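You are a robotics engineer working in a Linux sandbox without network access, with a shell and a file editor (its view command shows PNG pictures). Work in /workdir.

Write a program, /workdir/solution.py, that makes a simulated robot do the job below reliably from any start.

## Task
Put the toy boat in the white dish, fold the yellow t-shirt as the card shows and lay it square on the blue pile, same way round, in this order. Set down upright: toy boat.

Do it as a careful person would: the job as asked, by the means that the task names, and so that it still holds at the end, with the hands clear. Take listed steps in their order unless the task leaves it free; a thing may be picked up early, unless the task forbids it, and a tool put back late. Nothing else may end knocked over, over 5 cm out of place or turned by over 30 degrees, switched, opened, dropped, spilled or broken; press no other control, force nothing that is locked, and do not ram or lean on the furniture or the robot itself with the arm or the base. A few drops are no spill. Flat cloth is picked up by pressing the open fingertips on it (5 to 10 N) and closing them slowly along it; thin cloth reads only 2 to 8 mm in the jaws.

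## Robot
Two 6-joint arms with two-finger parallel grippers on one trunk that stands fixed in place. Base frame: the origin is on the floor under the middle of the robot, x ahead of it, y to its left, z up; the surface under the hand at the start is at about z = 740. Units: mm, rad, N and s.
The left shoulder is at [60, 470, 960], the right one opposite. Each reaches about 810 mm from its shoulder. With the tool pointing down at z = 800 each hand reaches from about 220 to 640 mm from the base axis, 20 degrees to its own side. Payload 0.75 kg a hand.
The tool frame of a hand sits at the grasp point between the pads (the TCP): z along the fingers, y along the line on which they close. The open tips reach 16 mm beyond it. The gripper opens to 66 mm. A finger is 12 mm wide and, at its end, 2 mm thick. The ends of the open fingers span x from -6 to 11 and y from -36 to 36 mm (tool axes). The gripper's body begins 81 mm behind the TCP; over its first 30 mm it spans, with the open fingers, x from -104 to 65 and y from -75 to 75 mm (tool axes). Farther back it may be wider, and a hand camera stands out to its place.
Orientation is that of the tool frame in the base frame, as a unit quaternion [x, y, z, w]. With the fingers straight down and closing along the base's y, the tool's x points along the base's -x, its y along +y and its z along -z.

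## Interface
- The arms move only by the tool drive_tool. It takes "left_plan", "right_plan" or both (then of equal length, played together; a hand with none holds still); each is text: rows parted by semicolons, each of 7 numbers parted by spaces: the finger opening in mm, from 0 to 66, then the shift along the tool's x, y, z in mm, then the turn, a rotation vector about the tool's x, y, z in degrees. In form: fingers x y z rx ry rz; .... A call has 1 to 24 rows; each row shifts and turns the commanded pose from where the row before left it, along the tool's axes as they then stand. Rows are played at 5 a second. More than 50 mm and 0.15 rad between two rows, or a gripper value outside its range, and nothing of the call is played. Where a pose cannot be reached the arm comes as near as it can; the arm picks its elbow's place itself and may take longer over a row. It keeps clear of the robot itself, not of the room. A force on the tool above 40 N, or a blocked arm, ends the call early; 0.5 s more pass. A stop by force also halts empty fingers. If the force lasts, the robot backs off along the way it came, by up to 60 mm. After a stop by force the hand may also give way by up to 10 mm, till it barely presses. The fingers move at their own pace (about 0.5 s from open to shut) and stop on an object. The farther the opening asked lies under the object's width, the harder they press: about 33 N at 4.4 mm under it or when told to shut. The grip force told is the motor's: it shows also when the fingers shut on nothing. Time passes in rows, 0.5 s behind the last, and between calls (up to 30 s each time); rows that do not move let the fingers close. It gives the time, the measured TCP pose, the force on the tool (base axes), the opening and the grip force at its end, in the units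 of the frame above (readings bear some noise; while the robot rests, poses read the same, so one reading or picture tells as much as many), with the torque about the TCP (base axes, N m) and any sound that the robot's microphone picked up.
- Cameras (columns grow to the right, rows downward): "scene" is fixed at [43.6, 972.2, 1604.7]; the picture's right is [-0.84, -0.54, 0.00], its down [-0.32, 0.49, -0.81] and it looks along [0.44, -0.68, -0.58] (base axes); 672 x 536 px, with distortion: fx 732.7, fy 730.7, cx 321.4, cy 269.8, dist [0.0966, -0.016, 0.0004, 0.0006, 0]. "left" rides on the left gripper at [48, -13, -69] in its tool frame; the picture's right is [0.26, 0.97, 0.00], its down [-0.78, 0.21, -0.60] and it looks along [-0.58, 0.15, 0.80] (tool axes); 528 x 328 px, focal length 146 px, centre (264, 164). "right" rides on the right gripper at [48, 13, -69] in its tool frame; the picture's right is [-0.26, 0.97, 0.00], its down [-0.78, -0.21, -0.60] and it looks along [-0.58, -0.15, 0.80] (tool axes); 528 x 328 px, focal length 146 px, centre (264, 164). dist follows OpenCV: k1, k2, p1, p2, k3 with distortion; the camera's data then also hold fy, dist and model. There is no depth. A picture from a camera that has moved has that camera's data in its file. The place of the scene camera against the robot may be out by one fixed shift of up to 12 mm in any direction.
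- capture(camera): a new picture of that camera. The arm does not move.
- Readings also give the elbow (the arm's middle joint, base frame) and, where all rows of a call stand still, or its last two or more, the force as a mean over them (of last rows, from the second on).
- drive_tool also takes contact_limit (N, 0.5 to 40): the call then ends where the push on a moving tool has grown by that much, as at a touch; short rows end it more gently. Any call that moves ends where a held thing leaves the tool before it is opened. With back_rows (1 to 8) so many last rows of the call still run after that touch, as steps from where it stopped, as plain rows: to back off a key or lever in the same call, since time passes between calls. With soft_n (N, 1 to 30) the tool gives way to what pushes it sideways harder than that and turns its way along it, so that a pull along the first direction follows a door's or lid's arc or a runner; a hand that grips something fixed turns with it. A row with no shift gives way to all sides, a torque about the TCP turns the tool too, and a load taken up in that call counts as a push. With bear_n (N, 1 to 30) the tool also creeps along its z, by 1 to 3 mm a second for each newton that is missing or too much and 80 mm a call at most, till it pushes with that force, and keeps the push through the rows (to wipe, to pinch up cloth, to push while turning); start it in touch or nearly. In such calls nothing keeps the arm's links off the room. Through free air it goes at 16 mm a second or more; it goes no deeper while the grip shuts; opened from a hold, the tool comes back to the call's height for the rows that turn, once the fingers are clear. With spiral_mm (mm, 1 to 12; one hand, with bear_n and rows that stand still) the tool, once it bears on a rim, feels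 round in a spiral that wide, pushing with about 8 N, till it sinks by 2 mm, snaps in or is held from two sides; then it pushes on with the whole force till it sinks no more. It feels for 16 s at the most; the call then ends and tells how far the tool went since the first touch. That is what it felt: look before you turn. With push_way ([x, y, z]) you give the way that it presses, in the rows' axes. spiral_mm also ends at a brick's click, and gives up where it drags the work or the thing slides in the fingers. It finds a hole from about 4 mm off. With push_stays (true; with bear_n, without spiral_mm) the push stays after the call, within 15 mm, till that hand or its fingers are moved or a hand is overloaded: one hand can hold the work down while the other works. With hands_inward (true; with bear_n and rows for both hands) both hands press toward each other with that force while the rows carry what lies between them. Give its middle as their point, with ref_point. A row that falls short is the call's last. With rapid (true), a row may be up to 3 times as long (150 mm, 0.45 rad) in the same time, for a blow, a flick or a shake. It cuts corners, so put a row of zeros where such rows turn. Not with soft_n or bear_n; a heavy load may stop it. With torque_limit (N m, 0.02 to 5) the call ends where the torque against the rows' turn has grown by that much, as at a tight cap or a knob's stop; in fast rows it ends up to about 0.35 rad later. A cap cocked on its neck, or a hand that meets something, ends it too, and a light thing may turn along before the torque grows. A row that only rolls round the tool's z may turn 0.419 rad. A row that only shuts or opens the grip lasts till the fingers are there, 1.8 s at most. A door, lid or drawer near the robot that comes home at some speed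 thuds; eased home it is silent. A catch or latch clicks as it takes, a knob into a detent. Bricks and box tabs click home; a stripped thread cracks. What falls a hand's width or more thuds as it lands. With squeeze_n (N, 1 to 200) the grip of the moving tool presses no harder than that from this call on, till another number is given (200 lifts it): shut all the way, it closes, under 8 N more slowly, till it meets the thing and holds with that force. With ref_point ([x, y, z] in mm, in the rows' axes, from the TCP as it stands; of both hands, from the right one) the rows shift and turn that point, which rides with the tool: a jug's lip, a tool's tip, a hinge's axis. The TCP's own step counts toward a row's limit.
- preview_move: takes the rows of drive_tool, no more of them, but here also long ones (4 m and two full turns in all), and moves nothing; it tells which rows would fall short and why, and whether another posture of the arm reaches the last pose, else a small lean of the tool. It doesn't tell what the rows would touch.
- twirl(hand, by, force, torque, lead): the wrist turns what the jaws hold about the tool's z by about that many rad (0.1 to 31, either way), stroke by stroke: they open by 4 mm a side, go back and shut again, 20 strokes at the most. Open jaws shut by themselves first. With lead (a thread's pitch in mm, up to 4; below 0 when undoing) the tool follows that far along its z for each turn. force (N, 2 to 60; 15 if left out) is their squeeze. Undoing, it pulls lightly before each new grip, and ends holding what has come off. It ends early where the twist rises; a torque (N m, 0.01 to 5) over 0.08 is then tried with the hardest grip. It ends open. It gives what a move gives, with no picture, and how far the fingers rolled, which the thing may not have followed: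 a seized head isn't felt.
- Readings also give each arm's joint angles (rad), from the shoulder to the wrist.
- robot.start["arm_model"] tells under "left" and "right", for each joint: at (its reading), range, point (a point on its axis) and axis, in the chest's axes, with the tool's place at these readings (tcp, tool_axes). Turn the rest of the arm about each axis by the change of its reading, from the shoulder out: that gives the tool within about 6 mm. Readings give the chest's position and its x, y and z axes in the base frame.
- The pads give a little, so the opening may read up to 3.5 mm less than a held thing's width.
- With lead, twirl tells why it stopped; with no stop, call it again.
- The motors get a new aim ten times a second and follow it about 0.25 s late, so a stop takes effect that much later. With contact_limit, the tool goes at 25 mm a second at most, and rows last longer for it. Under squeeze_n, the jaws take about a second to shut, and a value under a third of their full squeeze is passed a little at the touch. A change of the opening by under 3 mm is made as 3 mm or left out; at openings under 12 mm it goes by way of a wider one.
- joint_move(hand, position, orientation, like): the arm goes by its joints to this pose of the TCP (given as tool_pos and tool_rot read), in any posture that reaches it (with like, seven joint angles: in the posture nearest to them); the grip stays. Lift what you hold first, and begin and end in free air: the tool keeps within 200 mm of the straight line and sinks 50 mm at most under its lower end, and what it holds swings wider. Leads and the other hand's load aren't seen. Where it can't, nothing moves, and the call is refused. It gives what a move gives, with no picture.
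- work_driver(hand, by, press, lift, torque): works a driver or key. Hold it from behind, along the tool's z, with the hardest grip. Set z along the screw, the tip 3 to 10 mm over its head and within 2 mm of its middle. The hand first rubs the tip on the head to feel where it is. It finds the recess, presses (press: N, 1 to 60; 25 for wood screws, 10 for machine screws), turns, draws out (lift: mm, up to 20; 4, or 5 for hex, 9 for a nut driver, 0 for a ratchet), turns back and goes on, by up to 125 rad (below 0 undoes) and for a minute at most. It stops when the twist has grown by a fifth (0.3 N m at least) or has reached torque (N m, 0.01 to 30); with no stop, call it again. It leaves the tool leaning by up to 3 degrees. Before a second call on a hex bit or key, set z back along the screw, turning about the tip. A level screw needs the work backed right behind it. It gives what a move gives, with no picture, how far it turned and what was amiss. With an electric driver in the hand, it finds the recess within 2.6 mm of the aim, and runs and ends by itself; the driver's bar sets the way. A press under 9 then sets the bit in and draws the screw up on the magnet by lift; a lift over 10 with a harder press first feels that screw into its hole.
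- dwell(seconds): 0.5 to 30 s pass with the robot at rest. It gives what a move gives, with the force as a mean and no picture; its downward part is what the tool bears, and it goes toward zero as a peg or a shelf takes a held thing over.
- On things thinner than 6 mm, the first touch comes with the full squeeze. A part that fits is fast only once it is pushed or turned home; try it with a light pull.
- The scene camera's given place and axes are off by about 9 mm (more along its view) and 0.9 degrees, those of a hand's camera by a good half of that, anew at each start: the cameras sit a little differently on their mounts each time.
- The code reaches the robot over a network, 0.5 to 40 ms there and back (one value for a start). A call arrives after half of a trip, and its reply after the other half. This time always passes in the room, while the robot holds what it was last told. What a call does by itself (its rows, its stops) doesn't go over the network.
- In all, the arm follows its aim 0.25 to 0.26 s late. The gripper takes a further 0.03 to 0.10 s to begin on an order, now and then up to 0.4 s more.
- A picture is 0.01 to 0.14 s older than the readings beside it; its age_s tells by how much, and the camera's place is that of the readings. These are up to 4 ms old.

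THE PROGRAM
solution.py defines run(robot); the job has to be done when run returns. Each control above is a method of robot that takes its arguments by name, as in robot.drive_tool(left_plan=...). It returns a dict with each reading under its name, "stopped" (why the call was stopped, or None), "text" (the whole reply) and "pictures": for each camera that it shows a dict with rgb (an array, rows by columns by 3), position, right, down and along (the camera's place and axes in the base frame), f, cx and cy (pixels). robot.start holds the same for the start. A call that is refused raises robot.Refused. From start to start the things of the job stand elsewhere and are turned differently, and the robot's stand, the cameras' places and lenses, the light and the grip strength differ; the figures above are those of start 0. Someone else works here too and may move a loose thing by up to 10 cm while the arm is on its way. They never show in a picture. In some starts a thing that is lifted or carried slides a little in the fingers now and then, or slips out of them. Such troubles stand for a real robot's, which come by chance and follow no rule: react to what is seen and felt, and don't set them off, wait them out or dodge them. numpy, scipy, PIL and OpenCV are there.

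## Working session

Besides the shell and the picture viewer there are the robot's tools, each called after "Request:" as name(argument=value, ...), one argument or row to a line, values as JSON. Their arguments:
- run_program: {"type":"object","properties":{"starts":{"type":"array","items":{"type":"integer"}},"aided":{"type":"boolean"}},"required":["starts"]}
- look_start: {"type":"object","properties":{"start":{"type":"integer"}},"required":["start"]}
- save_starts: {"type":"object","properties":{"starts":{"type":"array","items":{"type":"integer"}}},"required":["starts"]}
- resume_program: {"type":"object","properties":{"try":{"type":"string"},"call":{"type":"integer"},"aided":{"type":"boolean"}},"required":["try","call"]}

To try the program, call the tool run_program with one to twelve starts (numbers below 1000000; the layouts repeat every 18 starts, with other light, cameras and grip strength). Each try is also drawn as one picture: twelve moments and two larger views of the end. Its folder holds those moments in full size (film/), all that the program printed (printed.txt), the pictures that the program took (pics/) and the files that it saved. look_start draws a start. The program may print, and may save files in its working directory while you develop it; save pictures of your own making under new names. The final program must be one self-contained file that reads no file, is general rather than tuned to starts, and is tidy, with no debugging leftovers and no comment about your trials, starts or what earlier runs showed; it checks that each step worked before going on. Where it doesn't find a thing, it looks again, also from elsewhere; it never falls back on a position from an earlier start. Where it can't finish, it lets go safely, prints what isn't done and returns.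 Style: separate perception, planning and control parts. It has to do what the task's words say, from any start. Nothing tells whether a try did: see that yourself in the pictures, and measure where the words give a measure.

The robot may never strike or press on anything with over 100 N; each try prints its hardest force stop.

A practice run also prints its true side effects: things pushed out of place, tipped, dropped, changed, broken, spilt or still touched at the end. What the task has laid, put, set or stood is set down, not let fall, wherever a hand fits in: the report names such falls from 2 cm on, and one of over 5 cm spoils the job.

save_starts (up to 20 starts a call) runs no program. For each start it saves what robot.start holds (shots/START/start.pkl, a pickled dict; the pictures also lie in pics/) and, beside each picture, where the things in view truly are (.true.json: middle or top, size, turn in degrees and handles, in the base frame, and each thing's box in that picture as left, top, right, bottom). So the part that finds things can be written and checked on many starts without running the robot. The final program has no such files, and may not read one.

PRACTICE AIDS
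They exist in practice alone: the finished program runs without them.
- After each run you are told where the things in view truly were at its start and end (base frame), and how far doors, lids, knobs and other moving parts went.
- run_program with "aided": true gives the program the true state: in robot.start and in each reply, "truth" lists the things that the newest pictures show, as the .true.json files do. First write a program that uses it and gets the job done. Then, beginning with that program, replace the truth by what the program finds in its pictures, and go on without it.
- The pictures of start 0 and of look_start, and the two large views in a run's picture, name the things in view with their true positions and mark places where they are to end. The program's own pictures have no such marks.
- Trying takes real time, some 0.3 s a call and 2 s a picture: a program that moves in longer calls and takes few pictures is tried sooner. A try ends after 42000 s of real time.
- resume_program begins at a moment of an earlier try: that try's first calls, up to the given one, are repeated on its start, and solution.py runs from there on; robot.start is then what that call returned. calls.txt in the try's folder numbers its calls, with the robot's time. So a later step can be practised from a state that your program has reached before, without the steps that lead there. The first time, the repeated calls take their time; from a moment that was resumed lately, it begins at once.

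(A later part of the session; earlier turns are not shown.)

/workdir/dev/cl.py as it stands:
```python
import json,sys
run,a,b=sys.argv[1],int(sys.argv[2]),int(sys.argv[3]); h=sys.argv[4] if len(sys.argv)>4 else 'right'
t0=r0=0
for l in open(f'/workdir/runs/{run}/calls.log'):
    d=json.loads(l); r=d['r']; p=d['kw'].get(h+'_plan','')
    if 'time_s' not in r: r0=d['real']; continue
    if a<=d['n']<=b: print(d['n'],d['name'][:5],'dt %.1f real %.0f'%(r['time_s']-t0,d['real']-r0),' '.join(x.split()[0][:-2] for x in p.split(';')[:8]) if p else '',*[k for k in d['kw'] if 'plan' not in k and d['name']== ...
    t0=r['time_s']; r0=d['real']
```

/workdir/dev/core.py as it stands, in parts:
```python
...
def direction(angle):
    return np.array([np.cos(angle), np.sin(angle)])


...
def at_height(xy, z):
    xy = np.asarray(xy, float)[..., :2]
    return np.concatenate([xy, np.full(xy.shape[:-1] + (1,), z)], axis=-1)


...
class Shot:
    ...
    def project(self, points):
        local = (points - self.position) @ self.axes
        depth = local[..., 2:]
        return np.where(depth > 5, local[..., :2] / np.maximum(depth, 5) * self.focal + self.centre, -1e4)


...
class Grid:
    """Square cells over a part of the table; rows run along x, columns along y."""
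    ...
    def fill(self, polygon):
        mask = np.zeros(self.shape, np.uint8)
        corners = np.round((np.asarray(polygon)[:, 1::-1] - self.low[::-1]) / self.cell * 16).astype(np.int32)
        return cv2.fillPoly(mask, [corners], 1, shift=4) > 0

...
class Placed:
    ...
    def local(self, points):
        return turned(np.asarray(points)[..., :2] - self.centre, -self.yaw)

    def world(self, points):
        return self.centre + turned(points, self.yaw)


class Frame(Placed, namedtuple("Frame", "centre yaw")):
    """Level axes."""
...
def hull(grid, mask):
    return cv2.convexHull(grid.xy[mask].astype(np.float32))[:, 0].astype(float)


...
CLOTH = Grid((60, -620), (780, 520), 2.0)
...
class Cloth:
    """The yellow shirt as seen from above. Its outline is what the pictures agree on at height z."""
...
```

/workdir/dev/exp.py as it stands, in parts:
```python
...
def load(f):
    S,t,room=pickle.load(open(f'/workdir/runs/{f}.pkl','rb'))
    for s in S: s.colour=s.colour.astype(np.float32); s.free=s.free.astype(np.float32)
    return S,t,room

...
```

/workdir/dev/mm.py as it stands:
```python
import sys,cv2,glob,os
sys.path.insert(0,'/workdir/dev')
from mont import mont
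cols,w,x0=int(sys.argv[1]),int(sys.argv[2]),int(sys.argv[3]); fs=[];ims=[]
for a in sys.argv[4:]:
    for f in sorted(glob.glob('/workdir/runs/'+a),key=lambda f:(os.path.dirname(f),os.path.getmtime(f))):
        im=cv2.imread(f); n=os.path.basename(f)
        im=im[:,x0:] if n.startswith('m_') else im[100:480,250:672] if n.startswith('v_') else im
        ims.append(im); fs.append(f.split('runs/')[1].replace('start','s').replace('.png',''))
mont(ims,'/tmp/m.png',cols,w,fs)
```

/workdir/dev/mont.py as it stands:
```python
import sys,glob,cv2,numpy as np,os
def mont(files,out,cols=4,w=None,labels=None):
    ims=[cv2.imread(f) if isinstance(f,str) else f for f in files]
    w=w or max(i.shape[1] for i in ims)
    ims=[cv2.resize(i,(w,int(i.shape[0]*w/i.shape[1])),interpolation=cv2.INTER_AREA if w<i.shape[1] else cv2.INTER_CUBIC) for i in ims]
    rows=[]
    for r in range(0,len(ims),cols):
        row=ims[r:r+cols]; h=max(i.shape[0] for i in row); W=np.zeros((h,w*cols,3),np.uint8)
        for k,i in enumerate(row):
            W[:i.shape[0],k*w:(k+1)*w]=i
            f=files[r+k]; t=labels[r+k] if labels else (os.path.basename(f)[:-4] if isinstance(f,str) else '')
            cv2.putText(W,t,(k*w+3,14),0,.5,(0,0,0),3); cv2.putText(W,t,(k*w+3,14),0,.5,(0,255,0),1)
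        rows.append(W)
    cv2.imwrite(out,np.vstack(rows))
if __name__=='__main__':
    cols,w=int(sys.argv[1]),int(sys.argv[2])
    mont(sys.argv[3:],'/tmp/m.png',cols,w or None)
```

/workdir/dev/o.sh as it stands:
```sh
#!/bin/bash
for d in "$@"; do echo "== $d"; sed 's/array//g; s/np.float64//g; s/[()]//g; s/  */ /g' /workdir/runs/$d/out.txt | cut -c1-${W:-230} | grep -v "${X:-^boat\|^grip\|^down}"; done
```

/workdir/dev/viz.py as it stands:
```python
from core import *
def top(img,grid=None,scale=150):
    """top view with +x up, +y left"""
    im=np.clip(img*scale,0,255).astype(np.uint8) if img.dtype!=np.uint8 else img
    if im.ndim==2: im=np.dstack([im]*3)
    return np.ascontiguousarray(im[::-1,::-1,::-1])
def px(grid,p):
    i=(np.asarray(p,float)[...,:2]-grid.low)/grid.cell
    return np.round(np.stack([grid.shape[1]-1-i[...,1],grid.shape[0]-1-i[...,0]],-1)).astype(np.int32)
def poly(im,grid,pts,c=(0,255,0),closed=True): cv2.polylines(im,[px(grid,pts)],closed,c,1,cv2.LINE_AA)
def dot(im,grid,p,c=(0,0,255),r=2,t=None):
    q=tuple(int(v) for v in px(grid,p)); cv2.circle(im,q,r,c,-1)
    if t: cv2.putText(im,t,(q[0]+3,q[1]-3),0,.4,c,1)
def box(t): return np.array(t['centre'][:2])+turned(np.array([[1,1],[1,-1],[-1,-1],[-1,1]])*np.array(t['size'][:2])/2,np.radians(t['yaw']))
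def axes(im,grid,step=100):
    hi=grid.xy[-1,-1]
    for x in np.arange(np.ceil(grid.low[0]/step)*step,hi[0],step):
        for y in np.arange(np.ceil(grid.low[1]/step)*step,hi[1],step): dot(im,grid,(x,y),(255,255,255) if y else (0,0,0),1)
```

```bash
cd /workdir; dev/o.sh 026_start7; python3 dev/mm.py 4 480 0 '026_start7/[mv]_*.png'
```

```text
== 026_start7
best_frame [ 230. -250.] 28.0 28.084962511496258
frame [ 249.3 -282.4] 32.8 40:116/140 80:197/173 120:237/175 160:214/161 200:156/148 240:156/150 280:156/151 320:155/153 360:153/155 400:151/142
[11 t=181.1 r=17] 01flat [[519.0, 69.0, 741.0], [663.0, -186.0, 742.0], [401.0, -337.0, 741.0], [214.0, -32.0, 743.0]] [251.0, -273.0, 742.0] 774.0
 shut 2.1 'right', 3.9, 26.2, [ 448., -352., 740.], [-1.1, -0. , 4.5], 33, 0
frame [ 251.9 -279.4] 31.8 40:133/90 80:209/90 120:231/86 160:213/83 200:157/93 240:159/101 280:160/108 320:159/111 360:156/114 400:156/118
[25 t=199.5 r=142] 02r1 [[519.0, 69.0, 742.0], [643.0, -154.0, 756.0], [369.0, -278.0, 761.0], [214.0, -32.0, 742.0]] [253.0, -275.0, 742.0] 787.0
 shut 1.6 'right', 4.6, 4.5, [ 630. , -168.1, 740. ], [3.8, 2.7, 6.3], 32, 17
frame [ 253.8 -282.2] 31.5 40:131/85 80:208/88 120:236/89 160:214/92 200:159/97 240:160/101 280:160/102 320:159/102 360:156/100 400:154/97
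[39 t=221.6 r=266] 03r2 [[530.0, 69.0, 742.0], [638.0, -126.0, 756.0], [377.0, -280.0, 763.0], [214.0, -29.0, 746.0]] [254.0, -274.0, 742.0] 788.0
 shut 1.5 'right', 7.1, 3.9, [228., -30., 740.], [0.8, 1.6, 4.3], 17, 28 'left', 2.3, 27.2, [532.1, 50. , 740. ], [ 2.7, -3.9, 4.6], 2, 17
frame [ 258.3 -276. ] 35.4 40:86/84 80:88/87 120:90/90 160:92/92 200:64/97 240:95/98 280:97/99 320:96/99 360:100/97 400:98/89
[56 t=249.9 r=460] 04strip [[571.0, -1.0, 749.0], [628.0, -87.0, 757.0], [378.0, -275.0, 762.0], [358.0, -228.0, 773.0]] [257.0, -265.0, 743.0] 782.0
hem {'left': [413.4, 82.1], 'right': [408.3, -74.3]}
 shut 1.6 'left', 3.2, 33.6, [547.5, 30.7, 740. ], [ 0.8, -10. , 4.6], -55, 21 'right', 5.3, 20.3, [634. , -99.8, 740. ], [4.5, 5.6, 9.4], 65, 38
[64 t=263.2 r=586] hemdown [[303.0, -175.0, 787.0], [402.0, -243.0, 795.0], [387.0, -276.0, 759.0], [365.0, -232.0, 764.0]] [271.0, -261.0, 742.0] [ 283.3 -158.7 778.3] [ 409.1 -258.5 784.9] [3.2, 5.3]
package Boxcentre=[ 369.7, -210.1], yaw=0.4949873374242888, size=[214.1, 204.4]
[71 t=272.2 r=641] 06package [[289.0, -190.0, 780.0], [399.0, -240.0, 795.0], [390.0, -274.0, 757.0], [365.0, -231.0, 766.0]] [271.0, -261.0, 742.0] 797.0
pile Boxcentre=[390.1, 375.9], yaw=-0.2964099325879947, size=[216.5, 180.6] [396.0, 371.0, 771.0] -107.0
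pushed -82.0 [-3.3 5.3 -6.6] [ 7.9 2. -5.6]
pile Boxcentre=[367.4, 307.3], yaw=-0.3182451632719805, size=[215.7, 177.3] [372.0, 301.0, 771.0] -109.0
pushed -14.0 [-1.2 5.5 -6.9] [ 7.9 2.7 -4. ]
pile Boxcentre=[364.5, 298.7], yaw=-0.35787189287285476, size=[215.6, 177.3] [369.0, 292.0, 771.0] -111.0
 shut 2.0 'left', 5.5, 5.3, [415.2, -94.4, 740. ], [ -1.7, -10.2, 10.6], -62, 24 'right', 7.4, 14.0, [ 491.4, -235.6, 740. ], [-1.8, 0.5, 6.1], 118, 10
[98 t=312.7 r=919] over [[459.0, 385.0, 833.0], [371.0, 189.0, 862.0], [416.0, 210.0, 921.0], [462.0, 295.0, 847.0]] [458.0, 247.0, 810.0] [ 483.3 335.6 1017.5] [ 425.4 181.9 1009.8] [2.8, 6.7]
laid [ 2.3, -0.7, 0.5], 3.0 [4.3, 0.4, 3.3], 6.7
on pile Boxcentre=[366.8, 299.5], yaw=-0.3309368144883018, size=[214.7, 224.2] Boxcentre=[364.5, 298.7], yaw=-0.35787189287285476, size=[215.6, 177.3] off [1.9 1.6] 1.5 5.0
[107 t=327.1 r=1036] 08pile [[441.0, 365.0, 766.0], [336.0, 204.0, 753.0], [338.0, 246.0, 790.0], [432.0, 308.0, 791.0]] [443.0, 245.0, 783.0] 830.0
pushed 81.27296555386248 [-3.6 -1.6 -6.4] [ 5.2 -7.1 -5.9]
on pile Boxcentre=[397.8, 378.9], yaw=-0.3685767451546214, size=[216.4, 223.5] Boxcentre=[393. , 374.8], yaw=-0.35787189287285476, size=[215.6, 177.3] off [3.1 5.5] -0.6 6.6
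[115 t=339.2 r=1117] 09pile [[475.0, 441.0, 766.0], [367.0, 282.0, 754.0], [369.0, 325.0, 790.0], [465.0, 384.0, 791.0]] [475.0, 321.0, 784.0] 830.0
[123 t=345.6 r=1129] st [[475.0, 441.0, 766.0], [367.0, 282.0, 754.0], [369.0, 325.0, 790.0], [465.0, 384.0, 791.0]] [475.0, 321.0, 784.0] 830.0
[123 t=345.6 r=1129] pile {'name': 'folded blue t-shirt', 'centre': [401.0, 370.0, 771.0], 'size': [189.0, 229.0, 21.0], 'yaw': -113.0, 'tilt': 0, 'foot_top_z': [761.0, 782.0]}
[123 t=345.6 r=1129] end
```

View /tmp/m.png

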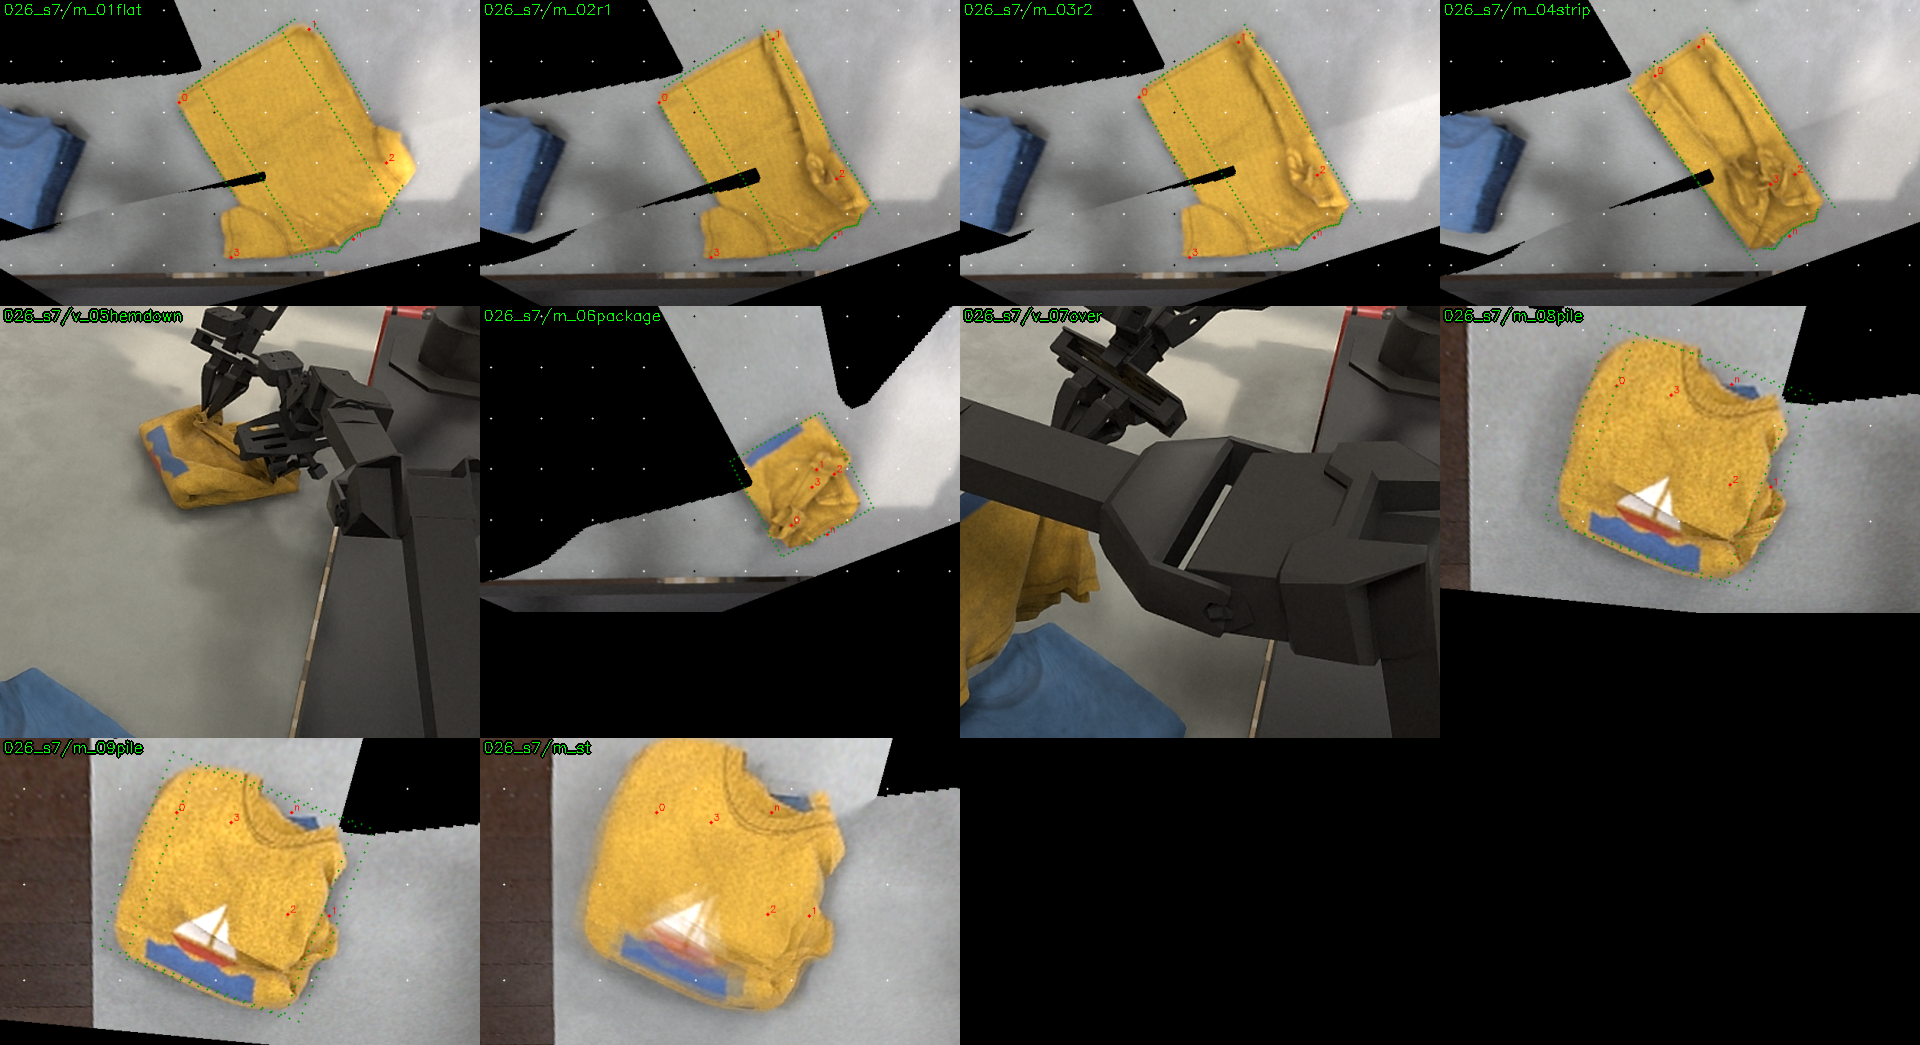

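```bash
cd /workdir/dev; cat > t17.py <<'E'
from exp import *
ims=[]
for f,yaw in [(a.split(':')[0],float(a.split(':')[1])) for a in sys.argv[1:]]:
    S,t,room=load(f); c=Cloth(S,room,758.); fr=Frame(np.array(t['neck'][:2])-13*direction(np.radians(yaw)),np.radians(yaw))
    loc=fr.local(CLOTH.xy[CLOTH.fill(hull(CLOTH,c.mask))])
    print(f,'f by v',[(v,int(loc[np.abs(loc[:,1]-v)<3,0].max())) for v in (70,35,0,-35,-70)],'truth',fr.local(np.array(t['corners'])).round().tolist(),'own',fr.local(np.array(t['own_corners'])).round().tolist())
    G=Grid((-40,-140),(270,140),0.6); s=S[0]; px_=s.project(at_height(fr.world(G.xy),765.)).astype(np.float32)
    im=top(cv2.remap(s.colour,px_,None,cv2.INTER_CUBIC),scale=190); axes(im,G,50); ims.append(im)
cv2.imwrite('/tmp/m.png',np.hstack(ims))
E
python3 t17.py 024_start2/s_06package:34.7 025_start7/s_06package:33.4 026_start7/s_06package:35.4; python3 cl.py 026_start7 86 102 left
```

```text
024_start2/s_06package f by v [(70, 205), (35, 206), (0, 203), (-35, 199), (-70, 197)] truth [[188.0, -108.0], [203.0, 71.0], [22.0, 83.0], [14.0, -93.0]] own [[65.0, 20.0], [64.0, -24.0], [125.0, -29.0], [93.0, -26.0]]
025_start7/s_06package f by v [(70, 171), (35, 229), (0, 220), (-35, 211), (-70, 202)] truth [[189.0, -115.0], [216.0, 44.0], [52.0, 90.0], [13.0, -96.0]] own [[70.0, 51.0], [71.0, -54.0], [86.0, -90.0], [104.0, -17.0]]
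026_start7/s_06package f by v [(70, 192), (35, 225), (0, 231), (-35, 229), (-70, 224)] truth [[211.0, -119.0], [212.0, 77.0], [30.0, 80.0], [16.0, -87.0]] own [[69.0, 47.0], [130.0, -57.0], [102.0, -80.0], [107.0, -30.0]]
86 drive dt 0.7 real 3 66 | 66.0 0.0 [392.2, 391.1, 764.2] [5.2, 0.4, -5.9]
87 drive dt 1.6 real 4 66 66 66 66 66 | 66.0 0.0 [395.1, 409.6, 862.2] [-1.6, -0.3, -5.1]
88 drive dt 2.2 real 4 66 66 66 66 66 66 66 66 rapid | 66.0 0.1 [337.2, 297.1, 1102.7] [-7.4, 4.4, -5.0]
90 drive dt 2.8 real 9 66 48 48 48 48 48 48 48 rapid | 47.8 0.0 [400.6, -90.7, 801.5] [-10.5, 17.1, 2.6]
91 drive dt 0.9 real 14 48 48 | 47.8 0.0 [401.1, -91.4, 774.0] [-10.0, 16.2, 4.0]
92 drive dt 0.8 real 12 48 | 47.8 0.1 [404.5, -96.0, 770.6] [-12.0, 17.5, 3.8]
93 drive dt 1.0 real 16 48 48 | 47.8 0.0 [407.7, -100.4, 765.6] [-10.9, 14.4, 10.8]
94 drive dt 1.3 real 25 48 48 48 48 bear_n | 47.8 0.0 [407.8, -100.6, 765.6] [-10.0, 15.2, 9.5]
95 drive dt 2.0 real 34 40 32 24 16 8 0 0 | 5.5 5.3 [407.6, -102.2, 765.9] [6.1, -10.5, 3.9]
96 drive dt 3.4 real 56 0 0 0 0 0 0 0 0 | 3.0 32.2 [295.6, -147.3, 1008.9] [1.7, -3.1, -4.2]
97 drive dt 4.1 real 60 0 0 0 0 0 0 0 0 | 2.8 32.7 [486.9, 337.2, 1033.0] [-14.0, -2.2, -4.9]
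99 drive dt 4.1 real 56 0 0 0 0 0 0 0 0 | 3.0 32.7 [334.6, 404.6, 815.0] [1.8, -4.8, 3.8]
100 drive dt 0.7 real 13 0 | 3.0 33.2 [327.1, 409.2, 811.1] [2.9, -4.3, 3.8]
101 drive dt 3.4 real 37 44 44 44 44 44 | 43.7 0.0 [314.7, 415.5, 873.1] [-1.2, -0.6, -5.0]
102 drive dt 1.0 real 4  | 43.7 0.1 [314.3, 415.7, 873.7] [-1.7, -1.2, -6.2]
```

View /tmp/m.png

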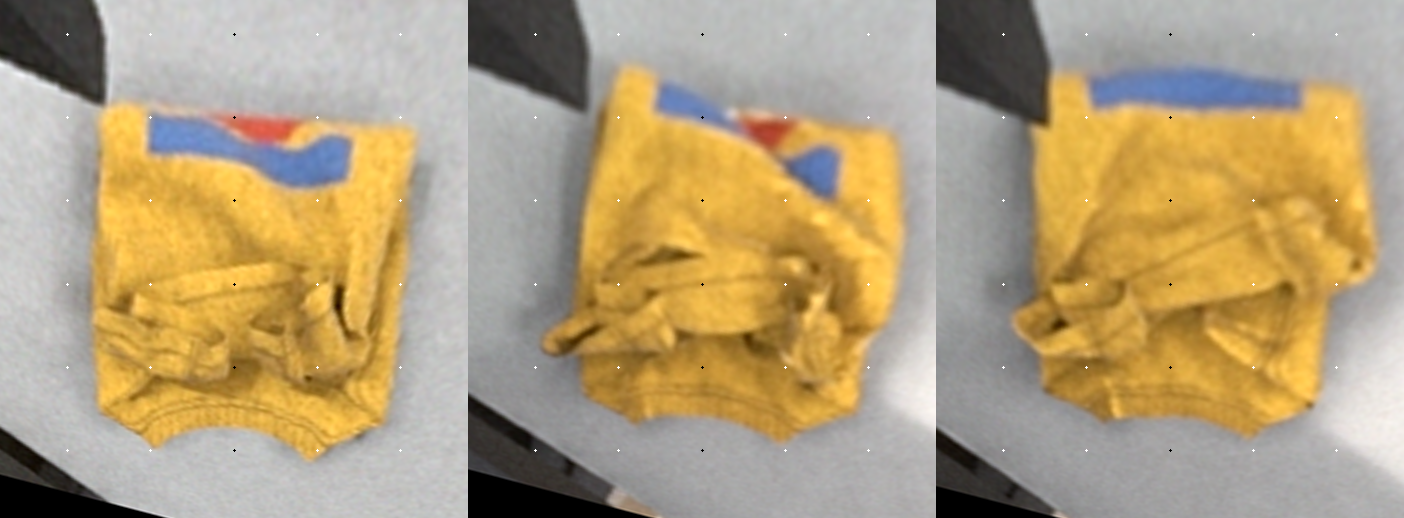

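```bash
cd /workdir; wc -l dev/src/*.py; cat dev/src/p00_head.py dev/src/p20_control.py
```

```text
   29 dev/src/p00_head.py
  212 dev/src/p10_kin.py
  149 dev/src/p20_control.py
  118 dev/src/p30_calib.py
  119 dev/src/p40_see.py
  164 dev/src/p45_find.py
  175 dev/src/p47_shirt.py
  180 dev/src/p50_plan.py
  190 dev/src/p55_clothplan.py
  141 dev/src/p60_job.py
  122 dev/src/p70_cloth.py
  131 dev/src/p75_spread.py
   87 dev/src/p80_fold.py
  106 dev/src/p85_stack.py
 1923 total
"""Put the toy boat in the dish, then fold the yellow t-shirt and lay it on the blue pile.

Parts: geometry and kinematics, control, perception, planning, and the job's steps.
Lengths are in mm, angles in rad, positions in the robot's base frame.
"""
import itertools
from collections import namedtuple

import cv2
import numpy as np
from scipy import ndimage
from scipy.optimize import least_squares
from scipy.spatial import cKDTree
from scipy.spatial.transform import Rotation

class DBG: pass  #DBG
HANDS = ("left", "right")
TABLE_Z = 740.0
UP = np.array([0.0, 0.0, 1.0])


class Trouble(Exception):
    """A step of the job could not be done."""


class OutOfReach(Trouble):
    """A planned move leads where an arm cannot go."""


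# ======================================================================================
# Control
# ======================================================================================

OPEN, SHUT = 66.0, 0.0
ROWS_PER_CALL = 24
ROW_SHIFT, ROW_TURN = 46.0, 0.135
HAND_GAP = 14.0

Leg = namedtuple("Leg", "poses grips step rows", defaults=({}, {}, 44.0, 1))


class Arms:
    """Moves both hands to true poses.

    The robot takes steps relative to its last command, so that command is tracked here.
    `offset` holds the calibrated errors of the joint readings, `push` what is added to
    the commanded joints to overcome their friction. After a stop a hand is `adrift`: its
    command is known only roughly until it is anchored again.
    """

    def __init__(self, robot):
        self.robot = robot
        self.offset = {hand: np.zeros(6) for hand in HANDS}
        self.push = {hand: np.zeros(6) for hand in HANDS}
        self.grip = {hand: OPEN for hand in HANDS}
        self.read, self.opening, self.force = {}, {}, {}
        self.adrift = set(HANDS)
        self._note(robot.start)
        self.command = dict(self.read)
        self.goal = dict(self.read)

    def _note(self, reply):
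        self.time = reply["time_s"]
        for hand in HANDS:
            axes = Rotation.from_quat(reply[hand + "_tool_rot"]).as_matrix()
            self.read[hand] = Pose(np.array(reply[hand + "_tool_pos"], float), axes)
            self.opening[hand] = reply[hand + "_opening"]
            self.force[hand] = np.array(reply[hand + "_wrist_force"], float)

    def _shifted(self, hand, pose, change):
        q = inverse(hand, pose)
        return pose if q is None else forward(hand, q + change)

    def pose(self, hand):
        """Where the tool truly is."""
        return self._shifted(hand, self.read[hand], self.offset[hand])

    def tip(self, hand):
        return tip_of(self.pose(hand))

    def set_offsets(self, offset):
        self.offset = offset
        self.goal = {hand: self._shifted(hand, self.command[hand], offset[hand] - self.push[hand])
                     for hand in HANDS}

    def _row(self, hand, pose, grip):
        last = self.command[hand]
        aim = self._shifted(hand, pose, self.push[hand] - self.offset[hand])
        shift = np.round(last.R.T @ (aim.p - last.p), 2)
        turn = np.round(np.degrees(to_rotvec(last.R.T @ aim.R)), 3)
        self.command[hand] = Pose(last.p + last.R @ shift, last.R @ from_rotvec(np.radians(turn)))
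        return "%.1f %.2f %.2f %.2f %.3f %.3f %.3f" % (grip, *shift, *turn)

    @staticmethod
    def _count_rows(starts, ends, step, turn):
        return int(np.ceil(max([max(norm(ends[h].p - starts[h].p) / step,
                                    norm(to_rotvec(starts[h].R.T @ ends[h].R)) / turn) for h in ends] + [1])))

    def _feasible(self, poses, others):
        """The poses, leaned as far as the arms' reach and the other hand demand."""
        fixed = {hand: made_reachable(hand, pose) for hand, pose in poses.items()}
        if any(pose is None for pose in fixed.values()):
            print('UNREACHABLE', {h: (tip_of(p), p.R[:, 2]) for h, p in poses.items() if fixed[h] is None})  #DBG
            raise OutOfReach("a move would leave the arms' reach")
        fixed = kept_apart({**others, **fixed}, poses, min(hand_gap(*others.values()), HAND_GAP))
        if fixed is None:
            print('HANDS MEET', {h: tip_of(p) for h, p in poses.items()})  #DBG
            raise OutOfReach("a move would make the hands meet")
        return {hand: fixed[hand] for hand in poses}

    def _interpolate(self, legs, rapid):
        """One (poses, grips) pair for each row; every pose is one that the arm can reach."""
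        rows, poses, grips = [], dict(self.goal), dict(self.grip)
        most_shift, most_turn = np.array([ROW_SHIFT, ROW_TURN]) * (3 if rapid else 1)
        for leg in legs:
            starts, ends, grips = dict(poses), self._feasible(leg.poses, poses), {**grips, **leg.grips}
            count = max(leg.rows, self._count_rows(starts, ends, leg.step, 0.9 * most_turn))
            for t in np.arange(1, count + 1) / count:
                stop = self._feasible({hand: blend(starts[hand], ends[hand], t) for hand in ends}, poses)
                pieces = self._count_rows(poses, stop, most_shift, most_turn)
                rows += [({**poses, **{hand: blend(poses[hand], stop[hand], part) for hand in stop}}, grips)
                         for part in np.arange(1, pieces + 1) / pieces]
                poses = rows[-1][0]
        return rows

    def move(self, *legs, **options):
        """Plays the legs one after the other; False if the robot stopped or fell short on the way."""
        hands = [h for h in HANDS if any(h in leg.poses or h in leg.grips for leg in legs)]
        if any(leg.step > ROW_SHIFT for leg in legs):
            options["rapid"] = True
        rows = self._interpolate(legs, "rapid" in options)
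        for first in range(0, len(rows), ROWS_PER_CALL):
            part = rows[first:first + ROWS_PER_CALL]
            plans = {hand + "_plan": ";".join(self._row(hand, poses[hand], grips[hand]) for poses, grips in part)
                     for hand in hands}
            reply = self.robot.drive_tool(**plans, **options)
            self._note(reply)
            self.goal, self.grip = part[-1]
            if reply["stopped"] or "out of reach" in reply["text"]:
                print('TEXT', reply["text"][reply["text"].find('chest axes') + 60:][:400].replace('\n', ' / '))  #DBG
                for hand in hands:
                    self._restart_from_reading(hand)
                return False
        return True

    def _restart_from_reading(self, hand):
        self.adrift.add(hand)
        self.command[hand] = self.read[hand]
        self.goal[hand] = self.pose(hand)
        self.push[hand] = np.zeros(6)

    def go(self, poses, step=44.0):
        """A straight move that ends at rest."""
        return self.move(Leg(poses, step=step), Leg())

    def anchor(self, hand, pose):
        """A move in free air to an absolute pose, which makes the tracked command exact."""
        aim = self._shifted(hand, pose, -self.offset[hand])
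        self._note(self.robot.joint_move(hand=hand, position=aim.p.tolist(),
                                         orientation=Rotation.from_matrix(aim.R).as_quat().tolist()))
        self.command[hand], self.goal[hand], self.push[hand] = aim, pose, np.zeros(6)
        self.adrift.discard(hand)

    def settle(self, hands, tolerance=2.0, tries=3):
        """Works off what friction leaves between the goal and the true fingertips."""
        for _ in range(tries):
            off = [h for h in hands if norm(self.tip(h) - tip_of(self.goal[h])) > tolerance]
            if not off:
                return
            for hand in off:
                error = inverse(hand, self.goal[hand]) - inverse(hand, self.pose(hand))
                self.push[hand] = np.clip(self.push[hand] + error, -0.035, 0.035)
            self.move(Leg({hand: self.goal[hand] for hand in off}))

    def capture(self, hand):
        return Shot(hand, self.robot.capture(camera=hand)["pictures"][hand], self.read[hand], self.opening[hand])
```

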